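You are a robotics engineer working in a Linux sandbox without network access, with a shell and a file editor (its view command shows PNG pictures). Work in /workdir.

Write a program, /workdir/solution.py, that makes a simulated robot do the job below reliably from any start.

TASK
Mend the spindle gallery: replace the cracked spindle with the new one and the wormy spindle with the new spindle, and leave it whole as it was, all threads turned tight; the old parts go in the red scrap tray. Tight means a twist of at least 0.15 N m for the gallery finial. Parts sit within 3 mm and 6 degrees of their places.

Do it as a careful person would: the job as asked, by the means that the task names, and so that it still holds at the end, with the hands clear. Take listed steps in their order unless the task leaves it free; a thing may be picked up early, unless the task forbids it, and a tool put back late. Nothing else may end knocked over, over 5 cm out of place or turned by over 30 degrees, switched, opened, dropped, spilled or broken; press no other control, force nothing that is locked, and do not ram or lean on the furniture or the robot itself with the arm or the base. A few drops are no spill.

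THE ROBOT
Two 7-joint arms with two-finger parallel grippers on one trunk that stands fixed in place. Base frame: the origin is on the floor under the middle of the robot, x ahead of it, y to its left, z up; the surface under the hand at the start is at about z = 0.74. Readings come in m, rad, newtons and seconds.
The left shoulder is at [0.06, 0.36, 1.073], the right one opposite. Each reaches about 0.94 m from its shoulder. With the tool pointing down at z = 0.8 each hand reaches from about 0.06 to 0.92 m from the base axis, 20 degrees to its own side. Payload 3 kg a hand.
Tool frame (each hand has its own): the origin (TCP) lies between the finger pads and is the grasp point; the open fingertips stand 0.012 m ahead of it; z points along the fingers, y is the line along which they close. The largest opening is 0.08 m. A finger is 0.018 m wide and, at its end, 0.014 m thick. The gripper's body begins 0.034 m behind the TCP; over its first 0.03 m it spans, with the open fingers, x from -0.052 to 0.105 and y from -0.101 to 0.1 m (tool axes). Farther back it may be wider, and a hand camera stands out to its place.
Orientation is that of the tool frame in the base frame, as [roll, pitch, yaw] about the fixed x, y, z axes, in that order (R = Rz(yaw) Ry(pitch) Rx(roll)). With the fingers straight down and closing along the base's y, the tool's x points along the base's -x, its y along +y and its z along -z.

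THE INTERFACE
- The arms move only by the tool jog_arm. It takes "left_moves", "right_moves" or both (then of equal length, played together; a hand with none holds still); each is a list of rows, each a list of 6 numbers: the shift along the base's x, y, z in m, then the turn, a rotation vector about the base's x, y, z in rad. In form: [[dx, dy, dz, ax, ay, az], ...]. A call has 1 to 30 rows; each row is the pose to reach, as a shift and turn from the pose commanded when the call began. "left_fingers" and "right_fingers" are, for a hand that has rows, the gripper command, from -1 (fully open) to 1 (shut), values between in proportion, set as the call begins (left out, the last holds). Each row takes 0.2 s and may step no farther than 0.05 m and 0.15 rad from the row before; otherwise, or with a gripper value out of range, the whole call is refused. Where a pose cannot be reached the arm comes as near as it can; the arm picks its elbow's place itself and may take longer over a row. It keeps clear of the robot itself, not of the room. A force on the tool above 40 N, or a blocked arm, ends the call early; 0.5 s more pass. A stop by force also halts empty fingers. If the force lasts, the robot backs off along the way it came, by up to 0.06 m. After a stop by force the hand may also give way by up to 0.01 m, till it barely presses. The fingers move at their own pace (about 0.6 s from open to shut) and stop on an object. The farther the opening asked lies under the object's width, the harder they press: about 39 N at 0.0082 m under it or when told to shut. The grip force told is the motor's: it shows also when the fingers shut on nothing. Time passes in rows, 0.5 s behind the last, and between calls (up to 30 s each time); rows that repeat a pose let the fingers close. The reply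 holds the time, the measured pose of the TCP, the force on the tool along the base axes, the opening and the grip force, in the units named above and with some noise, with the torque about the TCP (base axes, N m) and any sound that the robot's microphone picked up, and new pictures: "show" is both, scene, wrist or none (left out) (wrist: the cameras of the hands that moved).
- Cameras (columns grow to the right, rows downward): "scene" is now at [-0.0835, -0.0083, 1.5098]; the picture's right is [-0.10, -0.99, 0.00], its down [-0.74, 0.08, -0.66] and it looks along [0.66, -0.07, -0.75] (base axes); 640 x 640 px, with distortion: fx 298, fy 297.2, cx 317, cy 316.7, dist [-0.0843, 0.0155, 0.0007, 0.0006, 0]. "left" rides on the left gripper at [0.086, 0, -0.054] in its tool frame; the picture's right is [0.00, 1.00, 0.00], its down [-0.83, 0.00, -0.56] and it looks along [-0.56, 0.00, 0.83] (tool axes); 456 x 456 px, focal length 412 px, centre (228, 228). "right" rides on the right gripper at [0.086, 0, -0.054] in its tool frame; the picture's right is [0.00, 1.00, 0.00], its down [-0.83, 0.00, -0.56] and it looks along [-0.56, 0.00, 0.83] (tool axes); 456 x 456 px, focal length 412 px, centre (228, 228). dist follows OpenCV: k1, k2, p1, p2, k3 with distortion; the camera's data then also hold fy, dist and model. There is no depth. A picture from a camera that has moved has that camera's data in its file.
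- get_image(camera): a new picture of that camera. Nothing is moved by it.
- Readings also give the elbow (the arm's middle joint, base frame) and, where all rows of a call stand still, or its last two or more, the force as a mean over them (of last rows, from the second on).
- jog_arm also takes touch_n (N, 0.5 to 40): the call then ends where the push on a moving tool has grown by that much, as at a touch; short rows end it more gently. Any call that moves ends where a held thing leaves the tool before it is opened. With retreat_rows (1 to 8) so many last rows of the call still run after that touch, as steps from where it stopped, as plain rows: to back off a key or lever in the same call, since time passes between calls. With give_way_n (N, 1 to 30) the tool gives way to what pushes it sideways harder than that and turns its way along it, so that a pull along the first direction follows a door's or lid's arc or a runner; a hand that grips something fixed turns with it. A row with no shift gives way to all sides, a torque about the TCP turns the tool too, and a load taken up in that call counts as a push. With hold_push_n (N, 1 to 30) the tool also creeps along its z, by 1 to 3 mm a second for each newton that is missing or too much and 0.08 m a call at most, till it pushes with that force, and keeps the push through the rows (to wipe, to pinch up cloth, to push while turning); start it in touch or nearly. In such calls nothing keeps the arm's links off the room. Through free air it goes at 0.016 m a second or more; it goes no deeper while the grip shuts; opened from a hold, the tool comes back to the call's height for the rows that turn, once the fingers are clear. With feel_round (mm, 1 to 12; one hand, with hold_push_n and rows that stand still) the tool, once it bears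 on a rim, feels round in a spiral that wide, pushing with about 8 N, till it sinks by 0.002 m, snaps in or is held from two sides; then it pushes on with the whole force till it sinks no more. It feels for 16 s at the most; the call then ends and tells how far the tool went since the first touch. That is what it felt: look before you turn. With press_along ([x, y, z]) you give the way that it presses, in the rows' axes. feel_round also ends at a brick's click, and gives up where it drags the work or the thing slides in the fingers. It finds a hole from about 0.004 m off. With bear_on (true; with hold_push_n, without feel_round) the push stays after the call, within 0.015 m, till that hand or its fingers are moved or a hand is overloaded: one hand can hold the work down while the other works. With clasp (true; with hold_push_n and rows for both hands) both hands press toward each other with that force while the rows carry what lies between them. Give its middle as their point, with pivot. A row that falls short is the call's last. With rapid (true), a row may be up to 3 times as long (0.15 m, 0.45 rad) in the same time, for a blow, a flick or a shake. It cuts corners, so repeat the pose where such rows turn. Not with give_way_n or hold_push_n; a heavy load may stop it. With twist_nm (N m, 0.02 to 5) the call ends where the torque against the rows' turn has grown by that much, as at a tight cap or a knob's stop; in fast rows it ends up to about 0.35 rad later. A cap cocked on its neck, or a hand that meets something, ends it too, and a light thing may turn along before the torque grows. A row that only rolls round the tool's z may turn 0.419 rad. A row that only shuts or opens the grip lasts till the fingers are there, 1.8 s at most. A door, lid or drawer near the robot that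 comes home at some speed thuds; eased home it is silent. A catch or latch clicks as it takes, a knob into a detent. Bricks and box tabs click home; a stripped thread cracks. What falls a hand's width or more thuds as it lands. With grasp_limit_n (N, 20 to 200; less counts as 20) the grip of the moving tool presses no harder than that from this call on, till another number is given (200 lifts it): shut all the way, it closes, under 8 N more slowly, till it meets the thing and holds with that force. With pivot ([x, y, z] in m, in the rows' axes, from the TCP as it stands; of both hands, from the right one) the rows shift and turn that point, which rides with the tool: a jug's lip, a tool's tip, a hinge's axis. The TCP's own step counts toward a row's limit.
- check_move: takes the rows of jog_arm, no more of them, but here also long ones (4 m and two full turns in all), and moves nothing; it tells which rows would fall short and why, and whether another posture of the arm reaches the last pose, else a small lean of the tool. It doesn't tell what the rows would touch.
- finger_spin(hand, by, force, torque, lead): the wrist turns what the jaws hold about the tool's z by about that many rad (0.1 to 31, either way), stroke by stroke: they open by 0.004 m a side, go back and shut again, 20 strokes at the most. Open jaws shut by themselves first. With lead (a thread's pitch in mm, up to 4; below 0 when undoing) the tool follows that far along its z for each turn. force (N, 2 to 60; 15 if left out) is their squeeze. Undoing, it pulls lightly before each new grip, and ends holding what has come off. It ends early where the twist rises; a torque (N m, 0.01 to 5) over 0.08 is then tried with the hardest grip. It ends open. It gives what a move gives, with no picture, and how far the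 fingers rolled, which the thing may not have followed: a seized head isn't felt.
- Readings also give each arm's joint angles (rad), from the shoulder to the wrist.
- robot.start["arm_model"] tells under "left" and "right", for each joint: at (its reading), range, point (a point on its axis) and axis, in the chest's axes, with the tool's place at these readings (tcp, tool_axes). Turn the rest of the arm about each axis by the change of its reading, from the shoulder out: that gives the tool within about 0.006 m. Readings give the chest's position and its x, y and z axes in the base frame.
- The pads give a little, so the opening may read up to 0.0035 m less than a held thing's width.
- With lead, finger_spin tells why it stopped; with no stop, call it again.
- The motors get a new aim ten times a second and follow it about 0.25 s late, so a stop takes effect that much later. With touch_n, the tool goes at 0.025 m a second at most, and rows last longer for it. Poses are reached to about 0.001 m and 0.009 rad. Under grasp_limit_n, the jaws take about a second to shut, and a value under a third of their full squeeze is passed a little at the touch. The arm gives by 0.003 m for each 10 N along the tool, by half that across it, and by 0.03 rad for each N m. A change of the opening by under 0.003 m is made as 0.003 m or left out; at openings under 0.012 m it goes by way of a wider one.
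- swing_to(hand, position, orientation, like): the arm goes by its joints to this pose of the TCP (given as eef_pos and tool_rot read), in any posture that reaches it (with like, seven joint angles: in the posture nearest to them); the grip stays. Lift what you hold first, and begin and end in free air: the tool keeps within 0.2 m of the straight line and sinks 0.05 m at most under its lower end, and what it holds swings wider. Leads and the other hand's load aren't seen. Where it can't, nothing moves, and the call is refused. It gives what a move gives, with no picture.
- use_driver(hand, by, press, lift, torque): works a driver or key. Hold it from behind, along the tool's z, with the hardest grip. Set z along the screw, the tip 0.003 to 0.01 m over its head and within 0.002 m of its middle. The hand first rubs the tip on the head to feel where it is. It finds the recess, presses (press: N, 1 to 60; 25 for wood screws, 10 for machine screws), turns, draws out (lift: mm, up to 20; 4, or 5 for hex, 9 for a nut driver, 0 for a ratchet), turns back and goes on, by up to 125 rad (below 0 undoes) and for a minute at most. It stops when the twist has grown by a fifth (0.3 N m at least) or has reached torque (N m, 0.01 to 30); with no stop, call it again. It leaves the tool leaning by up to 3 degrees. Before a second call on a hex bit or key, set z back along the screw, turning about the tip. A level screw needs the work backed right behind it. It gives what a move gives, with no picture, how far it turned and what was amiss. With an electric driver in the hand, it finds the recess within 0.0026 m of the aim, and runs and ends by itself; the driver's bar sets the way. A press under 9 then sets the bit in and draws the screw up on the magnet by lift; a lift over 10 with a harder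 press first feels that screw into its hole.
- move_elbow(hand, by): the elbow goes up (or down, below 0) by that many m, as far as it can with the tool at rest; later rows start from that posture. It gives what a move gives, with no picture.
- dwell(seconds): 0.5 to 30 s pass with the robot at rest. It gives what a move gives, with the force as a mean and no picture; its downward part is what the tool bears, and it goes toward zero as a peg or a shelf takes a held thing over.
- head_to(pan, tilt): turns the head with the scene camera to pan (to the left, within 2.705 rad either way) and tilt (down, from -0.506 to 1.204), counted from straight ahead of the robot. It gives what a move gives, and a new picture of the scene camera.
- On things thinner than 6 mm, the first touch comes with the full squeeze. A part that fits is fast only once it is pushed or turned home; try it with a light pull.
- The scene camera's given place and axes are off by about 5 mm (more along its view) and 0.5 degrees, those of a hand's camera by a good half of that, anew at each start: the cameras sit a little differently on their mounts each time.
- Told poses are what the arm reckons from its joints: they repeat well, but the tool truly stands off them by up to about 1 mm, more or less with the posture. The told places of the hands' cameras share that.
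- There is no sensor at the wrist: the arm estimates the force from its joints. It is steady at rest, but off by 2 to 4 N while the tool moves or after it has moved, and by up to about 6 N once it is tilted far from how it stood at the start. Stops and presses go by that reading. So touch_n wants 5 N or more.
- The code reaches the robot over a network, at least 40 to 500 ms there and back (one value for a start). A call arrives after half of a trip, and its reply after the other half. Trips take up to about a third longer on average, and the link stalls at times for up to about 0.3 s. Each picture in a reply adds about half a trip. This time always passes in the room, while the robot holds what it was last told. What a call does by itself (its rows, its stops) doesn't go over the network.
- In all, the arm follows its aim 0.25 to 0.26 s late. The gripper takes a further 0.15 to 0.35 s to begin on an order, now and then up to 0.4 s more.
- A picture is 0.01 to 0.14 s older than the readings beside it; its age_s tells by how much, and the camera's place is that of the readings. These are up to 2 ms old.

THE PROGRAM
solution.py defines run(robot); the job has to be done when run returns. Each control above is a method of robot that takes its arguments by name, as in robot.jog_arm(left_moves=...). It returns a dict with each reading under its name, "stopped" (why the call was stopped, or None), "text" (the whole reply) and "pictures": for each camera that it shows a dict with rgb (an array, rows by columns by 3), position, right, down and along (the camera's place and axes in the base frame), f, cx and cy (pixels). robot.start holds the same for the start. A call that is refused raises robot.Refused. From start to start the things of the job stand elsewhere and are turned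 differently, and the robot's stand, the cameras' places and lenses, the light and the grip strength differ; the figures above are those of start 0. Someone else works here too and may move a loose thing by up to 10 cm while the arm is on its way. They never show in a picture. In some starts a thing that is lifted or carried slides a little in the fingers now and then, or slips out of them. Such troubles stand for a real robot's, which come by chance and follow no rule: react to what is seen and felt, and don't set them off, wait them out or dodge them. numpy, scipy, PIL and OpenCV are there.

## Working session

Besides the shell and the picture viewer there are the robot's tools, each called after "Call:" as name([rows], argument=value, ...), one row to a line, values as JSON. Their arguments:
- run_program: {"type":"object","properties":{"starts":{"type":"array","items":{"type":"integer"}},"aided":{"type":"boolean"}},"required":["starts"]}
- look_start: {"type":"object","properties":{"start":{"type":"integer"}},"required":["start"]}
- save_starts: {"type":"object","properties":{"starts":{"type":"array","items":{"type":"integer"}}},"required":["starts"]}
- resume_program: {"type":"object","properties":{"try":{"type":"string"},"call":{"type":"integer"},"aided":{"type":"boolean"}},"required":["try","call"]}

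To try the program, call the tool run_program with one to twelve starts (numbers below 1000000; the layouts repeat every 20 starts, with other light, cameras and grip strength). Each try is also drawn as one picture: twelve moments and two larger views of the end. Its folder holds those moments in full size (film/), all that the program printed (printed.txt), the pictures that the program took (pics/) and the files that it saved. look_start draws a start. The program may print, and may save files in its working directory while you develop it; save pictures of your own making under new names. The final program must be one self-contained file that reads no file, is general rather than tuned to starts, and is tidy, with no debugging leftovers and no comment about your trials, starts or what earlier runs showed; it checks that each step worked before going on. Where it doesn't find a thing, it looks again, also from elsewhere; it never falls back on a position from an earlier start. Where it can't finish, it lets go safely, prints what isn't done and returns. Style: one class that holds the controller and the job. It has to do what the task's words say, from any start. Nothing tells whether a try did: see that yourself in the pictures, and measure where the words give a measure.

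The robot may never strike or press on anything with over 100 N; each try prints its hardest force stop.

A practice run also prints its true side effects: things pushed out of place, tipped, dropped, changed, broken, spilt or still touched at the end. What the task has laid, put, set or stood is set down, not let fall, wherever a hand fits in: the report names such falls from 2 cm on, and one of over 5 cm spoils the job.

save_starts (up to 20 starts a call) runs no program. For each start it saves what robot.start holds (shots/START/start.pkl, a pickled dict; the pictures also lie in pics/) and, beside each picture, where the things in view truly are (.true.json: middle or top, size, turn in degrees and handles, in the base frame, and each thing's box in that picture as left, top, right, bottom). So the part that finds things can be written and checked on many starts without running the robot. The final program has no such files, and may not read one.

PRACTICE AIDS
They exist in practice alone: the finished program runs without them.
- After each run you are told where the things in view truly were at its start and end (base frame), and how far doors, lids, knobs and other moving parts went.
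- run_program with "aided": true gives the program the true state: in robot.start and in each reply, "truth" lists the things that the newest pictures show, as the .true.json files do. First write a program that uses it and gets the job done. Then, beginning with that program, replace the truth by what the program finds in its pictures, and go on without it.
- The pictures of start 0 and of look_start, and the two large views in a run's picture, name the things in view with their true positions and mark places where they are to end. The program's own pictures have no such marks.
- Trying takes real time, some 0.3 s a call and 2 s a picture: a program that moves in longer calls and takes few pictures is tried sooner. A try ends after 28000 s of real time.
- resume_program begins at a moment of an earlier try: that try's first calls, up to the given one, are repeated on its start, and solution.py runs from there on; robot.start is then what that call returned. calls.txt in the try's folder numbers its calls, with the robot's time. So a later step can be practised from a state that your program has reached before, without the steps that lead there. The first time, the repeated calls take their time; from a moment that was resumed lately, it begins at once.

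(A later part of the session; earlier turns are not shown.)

```bash
cd /workdir && sed -n 84,205p runs/012_start44/log.txt | sed -e 's/sp \[[^;]*;//g' | cut -c1-250 | grep -v "fit gold" | head -90; sed -n 321p runs/012_start40/log.txt; sed -n 302p runs/012_start45/log.txt
```

```text
     #43 74.6s jog_ r n9  -> [0.4309, 0.0461, 1.0261] [-3.14, -0.248, 3.138] F [1.7, 0.0, -0.3] Tz 0.03 o 0.0799 0.1 J7 0.855 !! right joints allow a turn about the tool's z of: [1.222, -5.236]
     #44 pic right |     top rail [0.62, 0.045, 0.869] y-90 t0; finial [0.62, 0.045, 0.891] y-90 t0; cracked  wormy  red scrap tray [0.47, -0.081, 0.757] y-86 t0; base [0.62, 0.045, 0.817] y-90 t0
   > seek right scrap tray red <[ 0.4635 -0.0732  0.74  ] h3.4 t0.0> [-1.5708 -1.309  -1.0472 -0.7854 -0.5236 -0.2618  0.      0.2618  0.5236  0.7854  1.0472  1.309 ] ns
    < locate <[ 0.4706 -0.0822  0.742 ] h4.1 t0.0> s0.90 c0.81
   < seek <[ 0.4706 -0.0822  0.742 ] h4.1 t0.0>
  < free_spot <[0.4803 0.0658 0.757 ] h-90.0 t180.0>
    #45 76.6s jog_ r n1 {'right_fingers': 0.0} -> [0.4308, 0.0463, 1.0261] [-3.14, -0.248, -3.14] F [1.6, 0.0, -0.3] Tz 0.0 o 0.04 0.1 J7 0.852 !! right joints allow a turn about the tool's z of: [1.222, -5.236]
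    #46 78.5s jog_ r n6  -> [0.6197, 0.0458, 0.943] [-3.142, -0.005, -3.138] F [0.1, -0.9, -0.2] Tz 0.04 o 0.04 0.0 J7 0.892 !! right joints allow a turn about the tool's z of: [1.396, -4.712]
    #47 79.4s jog_ r n1  -> [0.6207, 0.0454, 0.9293] [3.142, 0.007, -3.138] F [0.0, -0.1, 1.0] Tz -0.04 o 0.04 0.1 J7 0.902 !! right joints allow a turn about the tool's z of: [1.396, -4.712]
  > centre_on_finial right [0.6201 0.046  0.8784]
     #48 pic right |     top rail [0.62, 0.045, 0.869] y-90 t0; finial [0.62, 0.045, 0.891] y-90 t0; cracked  wormy  base [0.62, 0.045, 0.817] y-90 t0; red scrap tray [0.47, -0.081, 0.757] y-86 t0
     #49 82.0s jog_ r n4 {'touch_n': 10} -> [0.6201, 0.0466, 0.8929] [-3.141, 0.0, -3.138] F [0.0, -0.7, 1.8] Tz 0.37 o 0.04 0.0 J7 0.927 !! right joints allow a turn about the tool's z of: [1.92, -4.712]
     #50 82.9s jog_ r n1  -> [0.6202, 0.0463, 0.893] [-3.141, 0.0, -3.138] F [0.1, -0.6, 1.7] Tz 0.36 o 0.04 0.1 J7 0.929 !! right joints allow a turn about the tool's z of: [1.92, -4.712]
     #51 83.8s jog_ r n1  -> [0.6201, 0.0453, 0.8942] [-3.141, 0.0, -3.138] F [-0.1, -0.1, 0.9] Tz 0.28 o 0.04 0.0 J7 0.927 !! right joints allow a turn about the tool's z of: [1.92, -4.712]
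     #52 84.7s jog_ r n1  -> [0.6201, 0.0464, 0.8931] [-3.141, 0.0, -3.138] F [0.2, -1.1, 1.2] Tz 0.25 o 0.04 0.1 J7 0.927 !! right joints allow a turn about the tool's z of: [1.92, -4.712]
     #53 85.6s jog_ r n1  -> [0.6202, 0.0464, 0.8932] [-3.141, 0.0, -3.138] F [0.2, -1.1, 1.1] Tz 0.25 o 0.04 0.0 J7 0.927 !! right joints allow a turn about the tool's z of: [1.92, -4.712]
     #54 86.5s jog_ r n1  -> [0.6202, 0.0454, 0.8941] [-3.141, 0.0, -3.138] F [0.3, -0.5, 0.7] Tz 0.16 o 0.04 0.1 J7 0.927 !! right joints allow a turn about the tool's z of: [1.92, -4.712]
  < centre_on_finial -0.0000
    #55 154.6s fing r n0 {'by': -31, 'force': 30, 'torque': 0.6, 'lead': -1.0} -> [0.62, 0.0447, 0.8975] [3.131, 0.005, 1.234] F [0.0, -0.3, 1.1] Tz 0.06 o 0.0392 0.0 J7 -3.341 !! fingers rolled: -16.93 strokes: 6
  > centre_on_finial right [0.6201 0.046  0.8784]
     #56 pic right |     top rail [0.62, 0.044, 0.869] y-90 t0; finial [0.62, 0.044, 0.894] y160 t0; cracked  wormy  base [0.62, 0.044, 0.817] y-90 t0; red scrap tray [0.47, -0.081, 0.757] y-86 t0
     #57 156.0s jog_ r n1  -> [0.6202, 0.0454, 0.8975] [-3.14, -0.002, 1.234] F [-0.1, -0.4, 1.0] Tz -0.06 o 0.0392 0.2 J7 -3.346 !! right joints allow a turn about the tool's z of: [6.283, -0.349]
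     #58 156.9s jog_ r n1  -> [0.6201, 0.0465, 0.8963] [-3.14, 0.0, 1.234] F [-0.1, -0.8, 1.2] Tz 0.03 o 0.0392 0.1 J7 -3.346 !! right joints allow a turn about the tool's z of: [6.283, -0.349]
     #59 157.8s jog_ r n1  -> [0.6202, 0.0466, 0.8976] [-3.14, -0.002, 1.234] F [0.1, -1.1, 0.5] Tz -0.01 o 0.0392 0.1 J7 -3.346 !! right joints allow a turn about the tool's z of: [6.283, -0.349]
     #60 158.6s jog_ r n1  -> [0.6204, 0.0452, 0.8967] [-3.14, -0.002, 1.234] F [0.1, -0.2, 0.3] Tz 0.06 o 0.0392 0.0 J7 -3.346 !! right joints allow a turn about the tool's z of: [6.283, -0.349]
     #61 159.5s jog_ r n1  -> [0.6189, 0.0466, 0.8965] [-3.14, -0.002, 1.234] F [0.7, -0.8, 0.6] Tz 0.02 o 0.0392 0.1 J7 -3.344 !! right joints allow a turn about the tool's z of: [6.283, -0.349]
  < centre_on_finial 0.0036
    #62 235.4s fing r n0 {'by': -31, 'force': 30, 'torque': 0.6, 'lead': -1.0} -> [0.619, 0.0453, 0.8984] [3.133, 0.004, 1.244] F [0.9, 0.0, 0.8] Tz 0.11 o 0.0394 0.0 J7 -3.386 !! fingers rolled: -15.708 strokes: 6
  > centre_on_finial right [0.6201 0.046  0.8784]
     #63 pic right |     top rail [0.62, 0.045, 0.869] y-90 t0; finial [0.619, 0.045, 0.896] y-18 t0; cracked  wormy  base [0.619, 0.045, 0.817] y-90 t0; red scrap tray [0.47, -0.081, 0.757] y-86 t0
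     #64 236.8s jog_ r n1  -> [0.6203, 0.0463, 0.8988] [-3.138, -0.003, 1.244] F [0.3, 0.2, 1.0] Tz 0.08 o 0.0394 0.0 J7 -3.395 !! right joints allow a turn about the tool's z of: [6.283, -0.349]
     #65 237.7s jog_ r n1  -> [0.6206, 0.0461, 0.8989] [-3.138, -0.003, 1.244] F [0.4, 0.1, 1.0] Tz 0.09 o 0.0394 0.1 J7 -3.395 !! right joints allow a turn about the tool's z of: [6.283, -0.349]
     #66 238.6s jog_ r n1  -> [0.6194, 0.0462, 0.8986] [-3.138, -0.003, 1.244] F [1.1, 0.2, 1.1] Tz 0.12 o 0.0394 0.1 J7 -3.393 !! right joints allow a turn about the tool's z of: [6.283, -0.349]
     #67 239.4s jog_ r n1  -> [0.6206, 0.0451, 0.8999] [-3.138, -0.003, 1.244] F [0.8, 1.5, 1.2] Tz 0.06 o 0.0394 0.1 J7 -3.396 !! right joints allow a turn about the tool's z of: [6.283, -0.349]
     #68 240.3s jog_ r n1  -> [0.6193, 0.0459, 0.8987] [-3.138, -0.002, 1.244] F [1.5, 1.2, 1.5] Tz 0.19 o 0.0394 0.0 J7 -3.393 !! right joints allow a turn about the tool's z of: [6.283, -0.349]
  < centre_on_finial 0.0055
    #69 303.6s fing r n0 {'by': -31, 'force': 30, 'torque': 0.6, 'lead': -1.0} -> [0.6197, 0.0438, 0.9008] [-3.141, 0.002, 1.25] F [1.2, -0.3, 0.0] Tz 0.2 o 0.0398 0.1 J7 -3.409 !! fingers rolled: -12.566 strokes: 5
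  > centre_on_finial right [0.6201 0.046  0.8784]
     #70 pic right |     top rail [0.62, 0.045, 0.869] y-90 t0; finial [0.62, 0.045, 0.897] y174 t0; cracked  wormy  base [0.62, 0.045, 0.817] y-90 t0; red scrap tray [0.47, -0.081, 0.757] y-86 t0
     #71 305.0s jog_ r n1  -> [0.6198, 0.0461, 0.8998] [-3.141, 0.002, 1.25] F [1.4, -0.7, 0.9] Tz 0.35 o 0.0398 0.0 J7 -3.405 !! right joints allow a turn about the tool's z of: [6.283, -0.349]
  < centre_on_finial 0.0063
    #72 379.9s fing r n0 {'by': -31, 'force': 30, 'torque': 0.6, 'lead': -1.0} -> [0.6196, 0.0446, 0.9035] [3.141, -0.005, 0.206] F [1.0, 0.2, 1.3] Tz 0.19 o 0.0392 0.0 J7 -2.442 !! fingers rolled: -11.537 strokes: 6
  > centre_on_finial right [0.6201 0.046  0.8784]
     #73 pic right |     top rail [0.62, 0.045, 0.869] y-90 t0; finial [0.62, 0.045, 0.897] y-146 t0; cracked  wormy  base [0.62, 0.045, 0.817] y-90 t0; red scrap tray [0.47, -0.081, 0.757] y-86 t0
     #74 381.3s jog_ r n1  -> [0.6197, 0.0461, 0.8997] [3.141, -0.005, 0.206] F [1.2, -0.1, 1.0] Tz 0.23 o 0.0392 0.1 J7 -2.438 !! right joints allow a turn about the tool's z of: [5.236, -1.396]
     #75 382.1s jog_ r n1  -> [0.6208, 0.0459, 0.8998] [-3.14, 0.004, 0.206] F [0.8, 0.1, 0.7] Tz 0.15 o 0.0392 0.1 J7 -2.445 !! right joints allow a turn about the tool's z of: [5.236, -1.396]
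     #76 383.0s jog_ r n1  -> [0.6198, 0.046, 0.8998] [-3.14, 0.004, 0.206] F [1.7, -0.5, 0.5] Tz 0.08 o 0.0392 0.0 J7 -2.443 !! right joints allow a turn about the tool's z of: [5.236, -1.396]
  < centre_on_finial 0.0063
    #77 448.6s fing r n0 {'by': -31, 'force': 30, 'torque': 0.6, 'lead': -1.0} -> [0.6193, 0.0453, 0.9033] [3.133, 0.0, 1.239] F [1.8, 0.9, -0.2] Tz 0.0 o 0.0391 0.1 J7 -3.395 !! fingers rolled: -13.614 strokes: 5
  > centre_on_finial right [0.6201 0.046  0.8784]
     #78 pic right |     top rail [0.62, 0.046, 0.869] y-90 t0; finial [0.62, 0.046, 0.897] y-143 t0; cracked  wormy  base [0.62, 0.046, 0.817] y-90 t0; red scrap tray [0.47, -0.081, 0.757] y-86 t0
     #79 450.0s jog_ r n1  -> [0.6202, 0.0461, 0.8989] [-3.139, 0.004, 1.239] F [0.8, -0.2, 1.3] Tz 0.1 o 0.0391 0.1 J7 -3.4 !! right joints allow a turn about the tool's z of: [6.283, -0.349]
  < centre_on_finial 0.0059
    #80 515.3s fing r n0 {'by': -31, 'force': 30, 'torque': 0.6, 'lead': -1.0} -> [0.62, 0.045, 0.9023] [-3.138, -0.002, 1.225] F [0.7, -0.1, 1.1] Tz 0.09 o 0.0391 0.0 J7 -3.389 !! fingers rolled: -12.566 strokes: 5
  > centre_on_finial right [0.6201 0.046  0.8784]
     #81 pic right |     top rail [0.62, 0.046, 0.869] y-90 t0; finial [0.62, 0.046, 0.897] y-143 t0; cracked  wormy  base [0.62, 0.046, 0.817] y-90 t0; red scrap tray [0.47, -0.081, 0.757] y-86 t0
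     #82 516.7s jog_ r n1  -> [0.6197, 0.0462, 0.8989] [-3.138, -0.002, 1.227] F [0.3, 0.0, 2.1] Tz 0.29 o 0.0391 0.0 J7 -3.388 !! right joints allow a turn about the tool's z of: [6.283, -0.349]
     #83 517.5s jog_ r n1  -> [0.6199, 0.046, 0.8991] [-3.138, -0.002, 1.225] F [0.1, 0.0, 2.0] Tz 0.3 o 0.0391 0.1 J7 -3.388 !! right joints allow a turn about the tool's z of: [6.283, -0.349]
  < centre_on_finial 0.0059
    #84 572.0s fing r n0 {'by': -31, 'force': 30, 'torque': 0.6, 'lead': -1.0} -> [0.6198, 0.0459, 0.9016] [-3.142, -0.007, -0.991] F [0.8, 0.3, 0.0] Tz 0.11 o 0.0391 0.1 J7 -1.332 !! fingers rolled: -6.528 strokes: 5 stopped: it turns too hard, or t
  > centre_on_finial right [0.6201 0.046  0.8784]
     #85 pic right |     top rail [0.621, 0.046, 0.869] y-90 t0; finial [0.62, 0.046, 0.897] y-143 t0; cracked  wormy  base [0.62, 0.046, 0.817] y-90 t0; red scrap tray [0.47, -0.081, 0.757] y-86 t0
     #86 573.4s jog_ r n1  -> [0.6203, 0.0456, 0.8991] [-3.138, 0.0, -0.993] F [0.9, 0.0, 0.5] Tz 0.12 o 0.0391 0.0 J7 -1.335 !! right joints allow a turn about the tool's z of: [4.014, -2.618]
     #87 574.3s jog_ r n1  -> [0.62, 0.0469, 0.9006] [-3.136, 0.0, -0.991] F [0.8, -0.1, -0.1] Tz 0.1 o 0.0391 0.0 J7 -1.335 !! right joints allow a turn about the tool's z of: [4.014, -2.618]
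     #88 575.2s jog_ r n1  -> [0.62, 0.0457, 0.9006] [-3.138, 0.0, -0.991] F [0.8, 0.3, 0.4] Tz 0.15 o 0.0391 0.0 J7 -1.335 !! right joints allow a turn about the tool's z of: [4.014, -2.618]
  < centre_on_finial 0.0066
    #89 653.2s fing r n0 {'by': -31, 'force': 30, 'torque': 0.6, 'lead': -1.0} -> [0.6206, 0.0458, 0.9039] [3.136, -0.003, 0.019] F [0.2, 0.0, 1.2] Tz 0.36 o 0.04 0.1 J7 -2.267 !! fingers rolled: -12.915 strokes: 7
  > centre_on_finial right [0.6201 0.046  0.8784]
     #90 pic right |     top rail [0.621, 0.047, 0.869] y-90 t0; finial [0.62, 0.046, 0.897] y-104 t0; cracked  wormy  base [0.62, 0.046, 0.817] y-90 t0; red scrap tray [0.47, -0.081, 0.757] y-86 t0
     #91 654.6s jog_ r n1  -> [0.6205, 0.0462, 0.9003] [3.141, -0.003, 0.019] F [0.2, -0.1, 1.4] Tz 0.27 o 0.04 0.0 J7 -2.267 !! right joints allow a turn about the tool's z of: [5.061, -1.571]
     #92 655.5s jog_ r n1  -> [0.6197, 0.0464, 0.8992] [-3.138, -0.002, 0.018] F [0.8, -0.9, 0.7] Tz 0.15 o 0.04 0.0 J7 -2.267 !! right joints allow a turn about the tool's z of: [5.061, -1.571]
     #93 656.4s jog_ r n1  -> [0.6208, 0.0452, 0.8994] [-3.138, -0.002, 0.019] F [0.2, -0.5, 0.6] Tz 0.16 o 0.04 0.0 J7 -2.269 !! right joints allow a turn about the tool's z of: [5.061, -1.571]
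     #94 657.2s jog_ r n1  -> [0.6194, 0.0465, 0.9002] [-3.138, -0.003, 0.019] F [0.8, -1.2, 0.6] Tz 0.11 o 0.04 0.1 J7 -2.267 !! right joints allow a turn about the tool's z of: [5.061, -1.571]
     #95 658.2s jog_ r n1  -> [0.6204, 0.0463, 0.8995] [-3.138, -0.002, 0.019] F [0.7, -0.7, 0.8] Tz 0.2 o 0.04 0.1 J7 -2.269 !! right joints allow a turn about the tool's z of: [5.061, -1.571]
  < centre_on_finial 0.0061
    #96 677.1s fing r n0 {'by': -31, 'force': 30, 'torque': 0.6, 'lead': -1.0} -> [0.6202, 0.0452, 0.9045] [3.141, -0.007, 1.243] F [1.3, -0.6, 0.2] Tz 0.02 o 0.0247 28.2 J7 -3.403 !! fingers rolled: -4.363 strokes: 2 stopped: it has come off its thr
  > grasp right finial <[0.6202 0.0452 0.8895] h-108.8 t0.0>
     #97 678.0s jog_ r n1 {'right_fingers': 1.0} -> [0.6201, 0.0452, 0.9042] [3.141, -0.007, 1.243] F [1.3, -0.6, 0.2] Tz 0.01 o 0.0245 42.3 J7 -3.403 !! right joints allow a turn about the tool's z of: [6.283, -0.349]
    #98 679.5s jog_ r n4 {'touch_n': 10} -> [0.6194, 0.0455, 0.9193] [3.141, -0.007, 1.243] F [1.4, -0.5, -0.9] Tz -0.01 o 0.0245 42.5 J7 -3.41 !! right joints allow a turn about the tool's z of: [5.934, -0.349]
 > set_finial_down
    #99 684.6s jog_ r n22  -> [0.487, 0.0647, 0.9244] [-3.14, 0.002, -1.445] F [1.8, -0.3, 0.0] Tz 0.16 o 0.0245 42.4 J7 -0.759 !! right joints allow a turn about the tool's z of: [2.967, -3.316]
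    #100 685.8s jog_ r n2  -> [0.4801, 0.0657, 0.9237] [-3.14, 0.0, -1.571] F [2.3, 0.4, -0.4] Tz 0.07 o 0.0245 41.8 J7 -0.63 !! right joints allow a turn about the tool's z of: [2.793, -3.491]
    #101 687.3s jog_ r n4  -> [0.4795, 0.0667, 0.7967] [3.14, -0.002, -1.569] F [1.4, -0.1, -0.1] Tz 0.12 o 0.0245 42.1 J7 -0.532 !! right joints allow a turn about the tool's z of: [3.491, -3.491]
    #102 690.0s jog_ r n5 {'touch_n': 6} -> [0.4806, 0.0659, 0.7569] [3.14, -0.002, -1.569] F [0.9, -0.6, 2.6] Tz 0.32 o 0.0245 42.1 J7 -0.51 !! right joints allow a turn about the tool's z of: [3.491, -3.491] stopped in row 5 (right hand): the force
  > release right
     #103 691.1s jog_ r n1 {'right_fingers': 0.025000000000000022} -> [0.4806, 0.0659, 0.7569] [3.14, -0.002, -1.569] F [1.0, -0.4, 2.3] Tz 0.31 o 0.0385 0.0 J7 -0.51 !! right joints allow a turn about the tool's z of: [3.491, -3.491]
    #172 418.5s jog_ l n5 {'touch_n': 10} -> [0.5051, 0.1835, 0.8738] [3.138, 0.544, 3.14] F [-1.3, 3.5, -1.4] Tz -0.13 o 0.035 0.0 J7 2.093 !! left hand out of reach, approached as far as the arm can: row 3 (row 3: joint 3, 7 at its end (1 is at the shoulder); short by 0.01 m and 0.0 rad) left joints allow a turn about the tool's z of: [6.283, 0.0]
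    #160 437.4s jog_ l n22  -> [0.6228, -0.1444, 0.9857] [3.142, -0.551, -2.629] F [0.4, 1.8, 0.1] Tz 0.08 o 0.0184 38.8 J7 1.237 !! left hand out of reach, approached as far as the arm can: row 6 (row 6: the arm is stretched; short by 0.001 m and 0.14 rad) left joints allow a turn about the tool's z of: [4.887, -0.873]
```

```bash
cd /workdir && for s in 40 45; do echo == $s; grep -n "fing r\|< centre\|< mount\|finial \[" runs/012_start$s/log.txt | sed -e 's/sp \[[^;]*;//g; s/top rail[^;]*;//; s/cracked  wormy//; s/red scrap[^;]*//' | awk '/mount/{c++} c>=2' | cut -c1-330 | head -14; done; ls runs; grep -h "fingers rolled" -r runs/0[01]*/printed.txt | cut -c1-200 | head -40
```

```text
== 40
80:  < mount [ 0.0013  0.0009 -0.0077  0.0027  0.0003 -0.0011] <[ 0.6704 -0.005   0.7519] h-0.1 t0.0>
85:     #44 pic right |      finial [0.67, -0.005, 0.891] y-90 t0;   ; base [0.67, -0.005, 0.817] y-90 t0
94:     #48 pic right |      finial [0.67, -0.005, 0.891] y-90 t0;   base [0.67, -0.005, 0.817] y-90 t0; 
105:  < centre_on_finial -0.0000
106:    #55 156.8s fing r n0 {'by': -31, 'force': 30, 'torque': 0.6, 'lead': -1.0} -> [0.6694, -0.0064, 0.8935] [3.136, -0.005, 1.221] F [-2.3, 2.0, -0.3] Tz -0.16 o 0.0395 0.0 J7 -3.456 !! fingers rolled: -16.93 strokes: 6
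108:     #56 pic right |      finial [0.669, -0.006, 0.894] y160 t0;   base [0.669, -0.006, 0.817] y-90 t0; 
118:  < centre_on_finial 0.0030
119:    #62 223.4s fing r n0 {'by': -31, 'force': 30, 'torque': 0.6, 'lead': -1.0} -> [0.6699, -0.006, 0.8956] [3.133, -0.008, 1.056] F [-1.2, 1.8, 0.0] Tz -0.41 o 0.0395 0.1 J7 -3.327 !! fingers rolled: -12.392 strokes: 5
121:     #63 pic right |      finial [0.669, -0.006, 0.896] y151 t0;   base [0.669, -0.006, 0.817] y-90 t0; 
127:  < centre_on_finial 0.0054
128:    #65 271.5s fing r n0 {'by': -31, 'force': 30, 'torque': 0.6, 'lead': -1.0} -> [0.6695, -0.0058, 0.9024] [3.137, -0.007, 1.059] F [0.4, 0.3, 0.2] Tz -0.23 o 0.0252 26.2 J7 -3.341 !! fingers rolled: -9.425 strokes: 4 stopped: it has come off its thread and is still held
143:    #76 pic right |      finial [0.53, 0.036, 0.755] y-180 t0;   base [0.67, -0.005, 0.817] y-90 t0; 
160:    #90 pic left |      finial [0.53, 0.036, 0.755] y-180 t0;   base [0.67, -0.005, 0.817] y-90 t0; 
178:    #102 pic left |      finial [0.53, 0.036, 0.755] y-180 t0;   ; base [0.67, -0.005, 0.817] y-90 t0
== 45
80:  < mount [-0.0019 -0.0007  0.0021 -0.0058  0.0041 -0.0027] <[ 0.769  -0.0554  0.7523] h0.0 t0.0>
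85:     #44 pic right |      finial [0.77, -0.055, 0.891] y-90 t0;   ; base [0.77, -0.055, 0.817] y-90 t0
94:     #48 pic right |      finial [0.77, -0.055, 0.891] y-90 t0;   base [0.77, -0.055, 0.817] y-90 t0; 
105:  < centre_on_finial 0.0002
106:    #55 156.1s fing r n0 {'by': -31, 'force': 30, 'torque': 0.6, 'lead': -1.0} -> [0.7689, -0.0552, 0.8951] [3.127, 0.012, 0.883] F [-0.5, -1.4, 0.1] Tz -0.09 o 0.0394 0.0 J7 -3.386 !! fingers rolled: -16.581 strokes: 6
108:     #56 pic right |      finial [0.769, -0.055, 0.894] y144 t0;   base [0.769, -0.055, 0.817] y-90 t0; 
118:  < centre_on_finial 0.0031
119:    #62 223.7s fing r n0 {'by': -31, 'force': 30, 'torque': 0.6, 'lead': -1.0} -> [0.7691, -0.0549, 0.8965] [3.127, -0.002, 0.887] F [-2.2, -1.3, 0.0] Tz 0.03 o 0.0392 0.1 J7 -3.4 !! fingers rolled: -12.566 strokes: 5
121:     #63 pic right |      finial [0.769, -0.055, 0.896] y145 t0;   base [0.769, -0.055, 0.817] y-90 t0; 
127:  < centre_on_finial 0.0054
128:    #65 285.8s fing r n0 {'by': -31, 'force': 30, 'torque': 0.6, 'lead': -1.0} -> [0.7694, -0.0555, 0.9038] [3.137, 0.002, 0.886] F [-2.7, 0.7, -1.0] Tz -0.05 o 0.0252 26.6 J7 -3.41 !! fingers rolled: -12.566 strokes: 5 stopped: it has come off its thread and is still held
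143:    #76 pic right |      finial [0.629, -0.016, 0.755] y6 t0;   base [0.769, -0.055, 0.817] y-90 t0; 
160:    #90 pic left |      finial [0.629, -0.016, 0.755] y6 t0;   base [0.769, -0.055, 0.817] y-90 t0; 
179:    #103 pic left |      finial [0.629, -0.016, 0.755] y6 t0;   ; base [0.77, -0.054, 0.817] y-90 t0
002_start0
003_start0
004_start0
005_start0
006_start0
007_start0
008_start0
009_start0
011_start22
011_start24
011_start25
011_start28
011_start29
011_start32
011_start34
011_start35
011_start36
011_start38
012_start40
012_start44
012_start45
   | fingers rolled: -6.283 | strokes: 3 | keys ['fingers rolled', 'strokes']
   | fingers rolled: -6.283 | strokes: 3 | keys ['fingers rolled', 'strokes']
   | fingers rolled: -6.283 | strokes: 3 | keys ['fingers rolled', 'strokes']
   | fingers rolled: -6.283 | strokes: 3 | keys ['fingers rolled', 'strokes']
   | fingers rolled: -6.283 | strokes: 3 | keys ['fingers rolled', 'strokes']
   | fingers rolled: -6.283 | strokes: 3 | keys ['fingers rolled', 'strokes']
   | fingers rolled: -4.189 | strokes: 2 | stopped: it has come off its thread and is still held | keys ['fingers rolled', 'strokes']
   | fingers rolled: 17.279 | strokes: 7
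   | fingers rolled: 15.708 | strokes: 6
   | fingers rolled: 3.002 | strokes: 3
   | fingers rolled: 1.553 | strokes: 4 | stopped: it turns too hard, or the strokes slip, at about 0.37 N m
   | fingers rolled: 3.002 | strokes: 3
   | fingers rolled: 3.002 | strokes: 3
```

```bash
cd /workdir && python3 -c "
import pickle,pprint
s=pickle.load(open('shots/0/start.pkl','rb'))
pprint.pprint(s['arm_model']['left'],width=200,compact=True)
print([k for k in s])
"; tail -3 runs/012_start40/calls.txt | cut -c1-300; ls runs/012_start40 runs/012_start40/film; cat dev/data.py | head -30
```

```text
{'at': [0.13579, 0.10577, 0.06685, 1.85319, -0.0075, 1.18351, 0.20543],
 'axis': [[0.0, 0.0, -1.0], [0.1354, 0.9908, 0.0], [-0.1046, 0.0143, -0.9944], [0.2008, 0.9796, -0.007], [-0.9063, 0.1885, 0.3782], [0.2036, 0.9791, -0.0002], [0.0006, 0.0001, 1.0]],
 'point': [[0.06, 0.36, 0.0], [0.06, 0.36, 0.0], [0.0931, 0.3555, 0.3142], [0.1734, 0.3389, 0.3055], [0.5521, 0.2608, 0.2367], [0.5521, 0.2608, 0.2367], [0.6382, 0.2429, 0.1296]],
 'range': [[-2.86234, 2.86234], [-1.72788, 1.72788], [-2.86234, 2.86234], [0.10472, 3.03687], [-2.86234, 2.86234], [-0.57596, 3.12414], [-3.64774, 2.07694]],
 'slides': [False, False, False, False, False, False, False],
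 'tcp': [0.6382, 0.2429, 0.0296],
 'tool_axes': [[-1.0, -0.0004, 0.0006], [-0.0004, 1.0, -0.0001], [-0.0006, -0.0001, -1.0]]}
['stopped', 'text', 'time', 'left_eef_pos', 'left_tool_rot', 'left_ft_force', 'left_torque', 'left_opening', 'left_gripper_force', 'left_joint angles', 'left_elbow', 'right_eef_pos', 'right_tool_rot', 'right_ft_force', 'right_torque', 'right_opening', 'right_gripper_force', 'right_joint angles', 'right_elbow', 'chest position', 'chest axes', 'head pan, tilt', 'pictures', 'arm_model']
170 416.4 s jog_arm
171 416.5 s get_image
172 418.5 s jog_arm
runs/012_start40:
calls.txt
film
film.png
log.txt
pics
printed.txt
solution.py

runs/012_start40/film:
00_0s.png
01_6s.png
02_27s.png
03_40s.png
04_53s.png
05_75s.png
06_86s.png
07_272s.png
08_304s.png
09_339s.png
10_397s.png
11_419s.png
import sys; sys.path.insert(0,'dev')
import json, glob, numpy as np
from dbg import *
def things(d):
    if 'shots' in d: return json.load(open(d+'/pics/000_scene.true.json'))['things']
    return json.load(open(d+'/truth.json'))
def truth(d):
    t={o['name']:o for o in things(d) if 'centre' in o}
    g=t['gallery base']['centre'] if 'gallery base' in t else t['top rail']['centre']
    return np.array([g[0],g[1],0.752]), t.get('red scrap tray')
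SURVEY=sorted(glob.glob('runs/011_*'))
SHOTS=[f'shots/{i}' for i in range(20)]
```

```bash
cd /workdir && awk '/> take_spindle new/{c++} c==1' runs/012_start40/log.txt | sed -e 's/sp \[[^;]*;//g; s/!! left joints allow.*//; s/top rail[^;]*;//; s/red scrap[^;]*//' | cut -c1-190 | grep -v "fit " | head -60
```

```text
 > take_spindle new spindle <[0.5162 0.1241 0.7639] h-0.1 t0.0> 0.5500
    #112 340.8s jog_ l n1 {'left_fingers': 0.1499999999999999} -> [0.4372, 0.1542, 1.0287] [3.138, -0.15, -3.136] F [-0.6, 2.0, -0.7] Tz -0.01 o 0.0322 0.0 J7 0.265 
    #113 342.7s jog_ l n6  -> [0.4987, 0.1249, 0.9219] [-3.138, 0.545, 3.138] F [-1.3, 4.0, -0.5] Tz -0.09 o 0.0322 0.1 J7 0.925 
    #114 343.7s jog_ l n1  -> [0.4973, 0.1234, 0.8909] [3.138, 0.553, 3.138] F [-1.9, 4.9, -1.5] Tz -0.22 o 0.0322 0.1 J7 0.962 
    #115 pic left |      finial [0.53, 0.036, 0.755] y-180 t0; cracked  wormy  base [0.67, -0.005, 0.817] y-90 t0; 
  < locate <[0.5164 0.1234 0.7643] h-0.1 t0.2> s0.95 c0.53
    #116 346.7s jog_ l n5 {'touch_n': 10} -> [0.516, 0.1237, 0.8479] [3.138, 0.553, 3.137] F [-1.8, 2.7, -0.7] Tz -0.04 o 0.0322 0.0 J7 1.002 
    #117 347.5s jog_ l n1  -> [0.5167, 0.1232, 0.8474] [-3.134, 0.544, -3.141] F [-1.5, 2.6, -0.4] Tz 0.07 o 0.0322 0.0 J7 1.0 
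    #118 348.4s jog_ l n1  -> [0.5158, 0.1241, 0.8472] [3.138, 0.551, 3.136] F [-0.9, 3.4, -1.2] Tz -0.17 o 0.0322 0.0 J7 1.002 
    #119 349.2s jog_ l n1  -> [0.5161, 0.1228, 0.8474] [3.138, 0.553, 3.136] F [-1.3, 3.3, -1.3] Tz -0.18 o 0.0322 0.0 J7 1.002 
    #120 350.0s jog_ l n1  -> [0.5162, 0.124, 0.8472] [3.138, 0.551, 3.136] F [-1.4, 3.6, -1.1] Tz -0.13 o 0.0322 0.0 J7 1.002 
    #121 350.8s jog_ l n1  -> [0.5162, 0.1239, 0.8473] [3.138, 0.553, 3.136] F [-1.4, 3.6, -1.1] Tz -0.13 o 0.0322 0.0 J7 1.002 
  > grasp left new spindle <[0.5162 0.1236 0.7643] h-0.1 t0.0>
     #122 352.0s jog_ l n1 {'left_fingers': 1.0} -> [0.5162, 0.1239, 0.8473] [3.138, 0.553, 3.136] F [-1.4, 3.5, -0.9] Tz -0.16 o 0.0182 39.1 J7 1.002 
 > draw_out left
    #123 353.6s jog_ l n5 {'touch_n': 30} -> [0.5161, 0.1236, 0.8674] [3.138, 0.551, 3.136] F [-2.3, 3.9, -0.8] Tz -0.32 o 0.0182 38.7 J7 0.976 
 > insert_spindle 102
    #124 355.0s jog_ l n3  -> [0.5158, 0.1235, 0.9855] [3.136, 0.551, 3.136] F [-1.3, 3.4, -1.4] Tz -0.42 o 0.0182 39.2 J7 0.785 
    #125 357.4s jog_ l n4  -> [0.6713, 0.0977, 0.9864] [3.138, 0.553, 3.136] F [-1.3, 2.4, -2.1] Tz -0.23 o 0.0182 38.4 J7 0.438 
    #126 358.7s jog_ l n3  -> [0.6702, 0.0967, 0.8887] [3.138, 0.553, 3.136] F [-2.2, 4.2, -1.0] Tz -0.08 o 0.0182 39.2 J7 0.375 
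    #127 pic left |      finial [0.53, 0.036, 0.755] y-180 t0; cracked  wormy  base [0.67, -0.005, 0.817] y-90 t0; 
  > measure_load left ns
  < load <[0.6707 0.0964 0.806 ] h-0.1 t0.4> tcp in part [-0.0001  0.0009  0.0827] lean 0.549
  > measure_base [1]
  < measure_base <[ 0.6711 -0.0067  0.7526] h0.2 t0.0>
    #128 361.6s jog_ l n1  -> [0.6713, 0.0957, 0.8755] [-3.137, 0.554, -3.141] F [-2.8, 3.3, 0.2] Tz 0.0 o 0.0182 39.4 J7 0.368 
    #129 362.4s jog_ l n1  -> [0.6704, 0.0958, 0.8754] [-3.136, 0.543, 3.141] F [-2.5, 2.9, -0.2] Tz 0.0 o 0.0182 39.4 J7 0.367 
    #130 363.2s jog_ l n1  -> [0.6712, 0.0962, 0.8757] [-3.135, 0.553, 3.133] F [-2.1, 4.2, -0.5] Tz -0.07 o 0.0182 38.9 J7 0.356 
    #131 364.1s jog_ l n1  -> [0.6701, 0.0961, 0.8747] [-3.136, 0.551, 3.142] F [-2.5, 4.6, -1.4] Tz -0.08 o 0.0182 39.4 J7 0.367 
    #132 364.9s jog_ l n1  -> [0.6702, 0.0961, 0.8747] [-3.135, 0.553, -3.142] F [-2.4, 4.7, -1.1] Tz -0.09 o 0.0182 38.5 J7 0.367 
    #133 pic left |      finial [0.53, 0.036, 0.755] y-180 t0; cracked  wormy  base [0.67, -0.005, 0.817] y-90 t0; 
  > measure_load left ns
  < load <[0.6707 0.0946 0.7918] h-0.1 t0.4> tcp in part [0.0001 0.0014 0.0829] lean 0.546
  > measure_base [1]
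  < measure_base <[ 0.6713 -0.007   0.7524] h0.3 t0.0>
    #134 367.1s jog_ l n1  -> [0.6714, 0.0973, 0.872] [3.138, 0.543, 3.138] F [-1.5, 4.5, -0.2] Tz -0.1 o 0.0182 39.1 J7 0.367 
    #135 367.9s jog_ l n1  -> [0.6712, 0.0959, 0.8718] [-3.134, 0.544, -3.14] F [-1.6, 4.8, 0.0] Tz -0.09 o 0.0182 38.8 J7 0.363 
    #136 368.7s jog_ l n1  -> [0.6714, 0.0968, 0.8704] [-3.134, 0.544, -3.14] F [-1.9, 4.5, 0.2] Tz -0.16 o 0.0182 39.0 J7 0.361 
    #137 369.5s jog_ l n1  -> [0.671, 0.0971, 0.8717] [-3.136, 0.543, -3.14] F [-0.8, 4.6, 0.0] Tz -0.27 o 0.0182 38.7 J7 0.361 
    #138 370.4s jog_ l n1  -> [0.6711, 0.0956, 0.8719] [-3.135, 0.543, -3.14] F [-1.0, 4.5, 0.1] Tz -0.21 o 0.0182 39.4 J7 0.363 
    #139 373.2s jog_ l n9 {'touch_n': 5} -> [0.6711, 0.0957, 0.8573] [-3.135, 0.543, -3.14] F [0.6, 3.3, 0.0] Tz -0.09 o 0.0182 39.1 J7 0.36 
  > release left
     #140 374.3s jog_ l n1 {'left_fingers': 0.19999999999999996} -> [0.6711, 0.0958, 0.8573] [-3.135, 0.543, -3.14] F [0.6, 3.3, -0.1] Tz -0.1 o 0.0322 0.0 J7 0.36 
    #141 375.7s jog_ l n4  -> [0.6523, 0.0957, 0.9026] [-3.135, 0.543, -3.141] F [-0.2, 3.0, -1.3] Tz -0.2 o 0.0322 0.0 J7 0.375 
 > take_spindle wormy spindle <[ 0.6715 -0.059   0.7744] h0.3 t0.0> 0.7000
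    #142 377.5s jog_ l n1 {'left_fingers': 0.1499999999999999} -> [0.6524, 0.0957, 0.9026] [-3.135, 0.543, -3.14] F [-0.4, 2.9, -1.1] Tz -0.21 o 0.0353 0.1 J7 0.375 
    #143 378.3s jog_ l n1  -> [0.6521, 0.096, 0.921] [-3.135, 0.543, -3.141] F [-0.3, 1.6, -3.5] Tz -0.19 o 0.0353 0.1 J7 0.379 
    #144 380.5s jog_ l n4  -> [0.6499, -0.0579, 0.9221] [3.141, 0.697, -3.14] F [-1.2, 4.3, -1.4] Tz -0.28 o 0.0353 0.1 J7 0.663 
    #145 382.0s jog_ l n1  -> [0.6481, -0.0602, 0.8993] [3.142, 0.705, 3.142] F [-0.8, 4.1, -0.6] Tz -0.19 o 0.0353 0.0 J7 0.677 
    #146 pic left |      finial [0.53, 0.036, 0.755] y-180 t0; cracked  wormy  base [0.67, -0.006, 0.817] y-90 t0; 
  < locate <[ 0.6719 -0.0587  0.7743] h0.3 t0.2> s0.94 c0.90
    #147 385.2s jog_ l n5 {'touch_n': 10} -> [0.6724, -0.0584, 0.857] [-3.141, 0.703, -3.131] F [-1.2, 5.2, -1.2] Tz -0.19 o 0.0353 0.1 J7 0.735 
    #148 386.0s jog_ l n1  -> [0.6724, -0.0583, 0.8581] [3.14, 0.698, 3.142] F [-0.5, 5.7, 0.1] Tz -0.39 o 0.0353 0.1 J7 0.721 
    #149 386.8s jog_ l n1  -> [0.6711, -0.0587, 0.8569] [3.14, 0.698, 3.142] F [-0.7, 5.0, 0.3] Tz -0.24 o 0.0353 0.0 J7 0.723 
    #150 387.6s jog_ l n1  -> [0.6713, -0.0586, 0.8579] [3.14, 0.698, 3.142] F [-1.1, 4.4, 0.2] Tz -0.3 o 0.0353 0.2 J7 0.721 
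    #151 388.5s jog_ l n1  -> [0.6724, -0.0585, 0.8567] [3.14, 0.698, 3.142] F [-1.4, 4.1, -0.1] Tz -0.2 o 0.0353 0.1 J7 0.721 
    #152 389.3s jog_ l n1  -> [0.6713, -0.0587, 0.858] [-3.141, 0.698, -3.14] F [-1.6, 4.0, -0.7] Tz -0.39 o 0.0353 0.1 J7 0.721 
  > grasp left wormy spindle <[ 0.6717 -0.0585  0.7743] h0.3 t0.0>
     #153 390.5s jog_ l n1 {'left_fingers': 1.0} -> [0.6712, -0.0586, 0.858] [-3.141, 0.698, -3.14] F [-1.6, 4.1, -0.5] Tz -0.4 o 0.0179 38.7 J7 0.721 
 > draw_out left
```

```bash
cd /workdir && cat > dev/x_jam.py <<'EOF'

def run(robot):
    import json
    r = robot
    def show(tag):
        p = r.get_image(camera='right')
        t = {o['name']: o for o in p['truth'] if 'centre' in o}
        print(tag, [(k[:9], t[k]['centre'], t[k]['yaw'], t[k]['tilt']) for k in t if 'finial' in k or 'base' in k or 'rail' in k])
    def jog(rows, **k):
        a = r.jog_arm(right_moves=rows, **k)
        print('   ', a['right_eef_pos'], a['right_tool_rot'][2], 'F', a['right_ft_force'], 'T', a['right_torque'], a['right_opening'], a['stopped'])
        return a
    p = r.get_image(camera='right')
    print([o for o in p['truth'] if 'finial' in o['name']])
    show('start')
    jog([[0, 0, -0.003, 0, 0, 0]])
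    jog([[0, 0, 0, 0, 0, -0.4 * k] for k in range(1, 8)])
    show('back')
    jog([[0] * 6], right_fingers=1.0)
    show('shut')
    for i in range(3):
        jog([[0, 0, 0, 0, 0, 0.05 * k] for k in range(1, 9)])
        show('turn')
    jog([[0, 0, 0.001 * k, 0, 0, 0] for k in range(1, 5)], touch_n=15)
    show('pull')
    for i in range(3):
        jog([[0, 0, 0, 0, 0, 0.05 * k] for k in range(1, 9)])
        show('turn')
    jog([[0, 0, 0.001 * k, 0, 0, 0] for k in range(1, 5)], touch_n=15)
    show('pull')
EOF
cat dev/x_jam.py > solution.py
```

```text
(no output)
```

Call:
resume_program(try="012_start44", call=77, aided=true)

```text
start 44: the program ran to its end; ended at 473 s after 23 calls; force stops 0; side effects: gallery finial is still touched; picture: runs/013_start44/film.png
truly, at the start (base frame, m): spindle middle [0.465, 0.235, 0.808], turned -90.0 degrees; spindle middle [0.62, 0.097, 0.818], turned -90.0 degrees; spindle middle [0.465, 0.175, 0.808], turned -90.0 degrees; spindle middle [0.62, -0.057, 0.818], turned -90.0 degrees; top rail middle [0.62, 0.045, 0.869], turned -90.0 degrees; gallery finial middle [0.62, 0.045, 0.891], turned -90.0 degrees; cracked spindle middle [0.62, 0.147, 0.818], turned -90.0 degrees; wormy spindle middle [0.62, -0.007, 0.818], turned -90.0 degrees; scrap tray top [0.47, -0.081, 0.744], turned -86.0 degrees; red tape gun middle [0.564, 0.484, 0.769], turned 10.0 degrees; red scrap tray middle [0.47, -0.081, 0.757], turned -86.0 degrees; gallery base middle [0.62, 0.045, 0.817], turned -90.0 degrees; spindle gallery leaflet middle [0.886, 0.025, 0.873], turned -79.0 degrees
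truly, at the end (base frame, m): spindle middle [0.465, 0.235, 0.808], turned -90.0 degrees; spindle middle [0.62, 0.097, 0.818], turned -90.0 degrees; spindle middle [0.465, 0.175, 0.808], turned -90.0 degrees; spindle middle [0.62, -0.056, 0.818], turned -90.0 degrees; top rail middle [0.62, 0.045, 0.869], turned -90.0 degrees; gallery finial middle [0.619, 0.046, 0.903], turned -68.0 degrees; cracked spindle middle [0.62, 0.147, 0.818], turned -90.0 degrees; wormy spindle middle [0.62, -0.006, 0.818], turned -90.0 degrees; scrap tray top [0.47, -0.081, 0.744], turned -86.0 degrees; gallery base middle [0.62, 0.046, 0.817], turned -90.0 degrees; red scrap tray middle [0.47, -0.081, 0.757], turned -86.0 degrees; spindle gallery leaflet middle [0.886, 0.025, 0.873], turned -79.0 degrees; red tape gun middle [0.564, 0.484, 0.769], turned 10.0 degrees
.897], -143.0, 0), ('gallery b', [0.62, 0.046, 0.817], -90.0, 0)]
    [0.619, 0.0453, 0.8999] 1.239 F [1.2, 0.2, 1.1] T [0.01, -0.05, 0.08] 0.0391 None
    [0.6198, 0.0451, 0.901] -1.567 F [0.5, 0.1, 0.7] T [-0.05, -0.08, -0.02] 0.0391 None
back [('top rail', [0.62, 0.046, 0.869], -90.0, 0), ('gallery f', [0.62, 0.046, 0.897], -143.0, 0), ('gallery b', [0.62, 0.046, 0.817], -90.0, 0)]
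    [0.6198, 0.0454, 0.9007] -1.557 F [1.5, 0.2, 0.9] T [-0.09, -0.03, 0.0] 0.0248 None
shut [('top rail', [0.62, 0.046, 0.869], -90.0, 0), ('gallery f', [0.619, 0.046, 0.897], -143.0, 0), ('gallery b', [0.62, 0.046, 0.817], -90.0, 0)]
    [0.6195, 0.0449, 0.9007] -1.173 F [2.6, 0.0, 1.9] T [0.3, -0.09, -0.2] 0.0243 None
turn [('top rail', [0.62, 0.046, 0.869], -90.0, 0), ('gallery f', [0.619, 0.046, 0.897], -143.0, 0), ('gallery b', [0.619, 0.046, 0.817], -90.0, 0)]
    [0.6191, 0.0457, 0.9007] -0.76 F [3.1, 0.2, 0.9] T [0.15, -0.21, 0.2] 0.0247 None
turn [('top rail', [0.62, 0.046, 0.869], -90.0, 0), ('gallery f', [0.619, 0.046, 0.897], -143.0, 0), ('gallery b', [0.62, 0.046, 0.817], -90.0, 0)]
    [0.6193, 0.0458, 0.9006] -0.372 F [2.0, -0.3, 0.5] T [0.07, -0.02, -0.07] 0.0247 None
turn [('top rail', [0.62, 0.046, 0.869], -90.0, 0), ('gallery f', [0.62, 0.046, 0.897], -143.0, 0), ('gallery b', [0.62, 0.046, 0.817], -90.0, 0)]
    [0.6193, 0.0455, 0.9044] -0.363 F [1.0, -0.2, -0.8] T [0.05, 0.11, -0.04] 0.0247 None
pull [('top rail', [0.62, 0.045, 0.869], -90.0, 0), ('gallery f', [0.62, 0.045, 0.901], -142.0, 0), ('gallery b', [0.62, 0.045, 0.817], -90.0, 0)]
    [0.6194, 0.0452, 0.904] 0.037 F [0.0, -0.7, -0.9] T [0.16, 0.07, 0.16] 0.0247 None
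turn [('top rail', [0.62, 0.045, 0.869], -90.0, 0), ('gallery f', [0.62, 0.046, 0.899], -114.0, 2), ('gallery b', [0.62, 0.045, 0.817], -90.0, 0)]
    [0.6193, 0.045, 0.9041] 0.44 F [1.5, 0.3, 0.2] T [-0.07, 0.01, 0.05] 0.0247 None
turn [('top rail', [0.62, 0.045, 0.869], -90.0, 0), ('gallery f', [0.62, 0.045, 0.899], -91.0, 2), ('gallery b', [0.62, 0.045, 0.817], -90.0, 0)]
    [0.6192, 0.045, 0.904] 0.841 F [0.7, -0.1, 1.3] T [-0.09, 0.17, 0.03] 0.0247 None
turn [('top rail', [0.62, 0.045, 0.869], -90.0, 0), ('gallery f', [0.619, 0.046, 0.899], -68.0, 2), ('gallery b', [0.62, 0.046, 0.817], -90.0, 0)]
    [0.619, 0.0451, 0.9079] 0.841 F [0.7, -0.5, 0.7] T [0.07, 0.21, -0.04] 0.0247 None
pull [('top rail', [0.62, 0.045, 0.869], -90.0, 0), ('gallery f', [0.619, 0.046, 0.903], -68.0, 2), ('gallery b', [0.62, 0.046, 0.817], -90.0, 0)]
```

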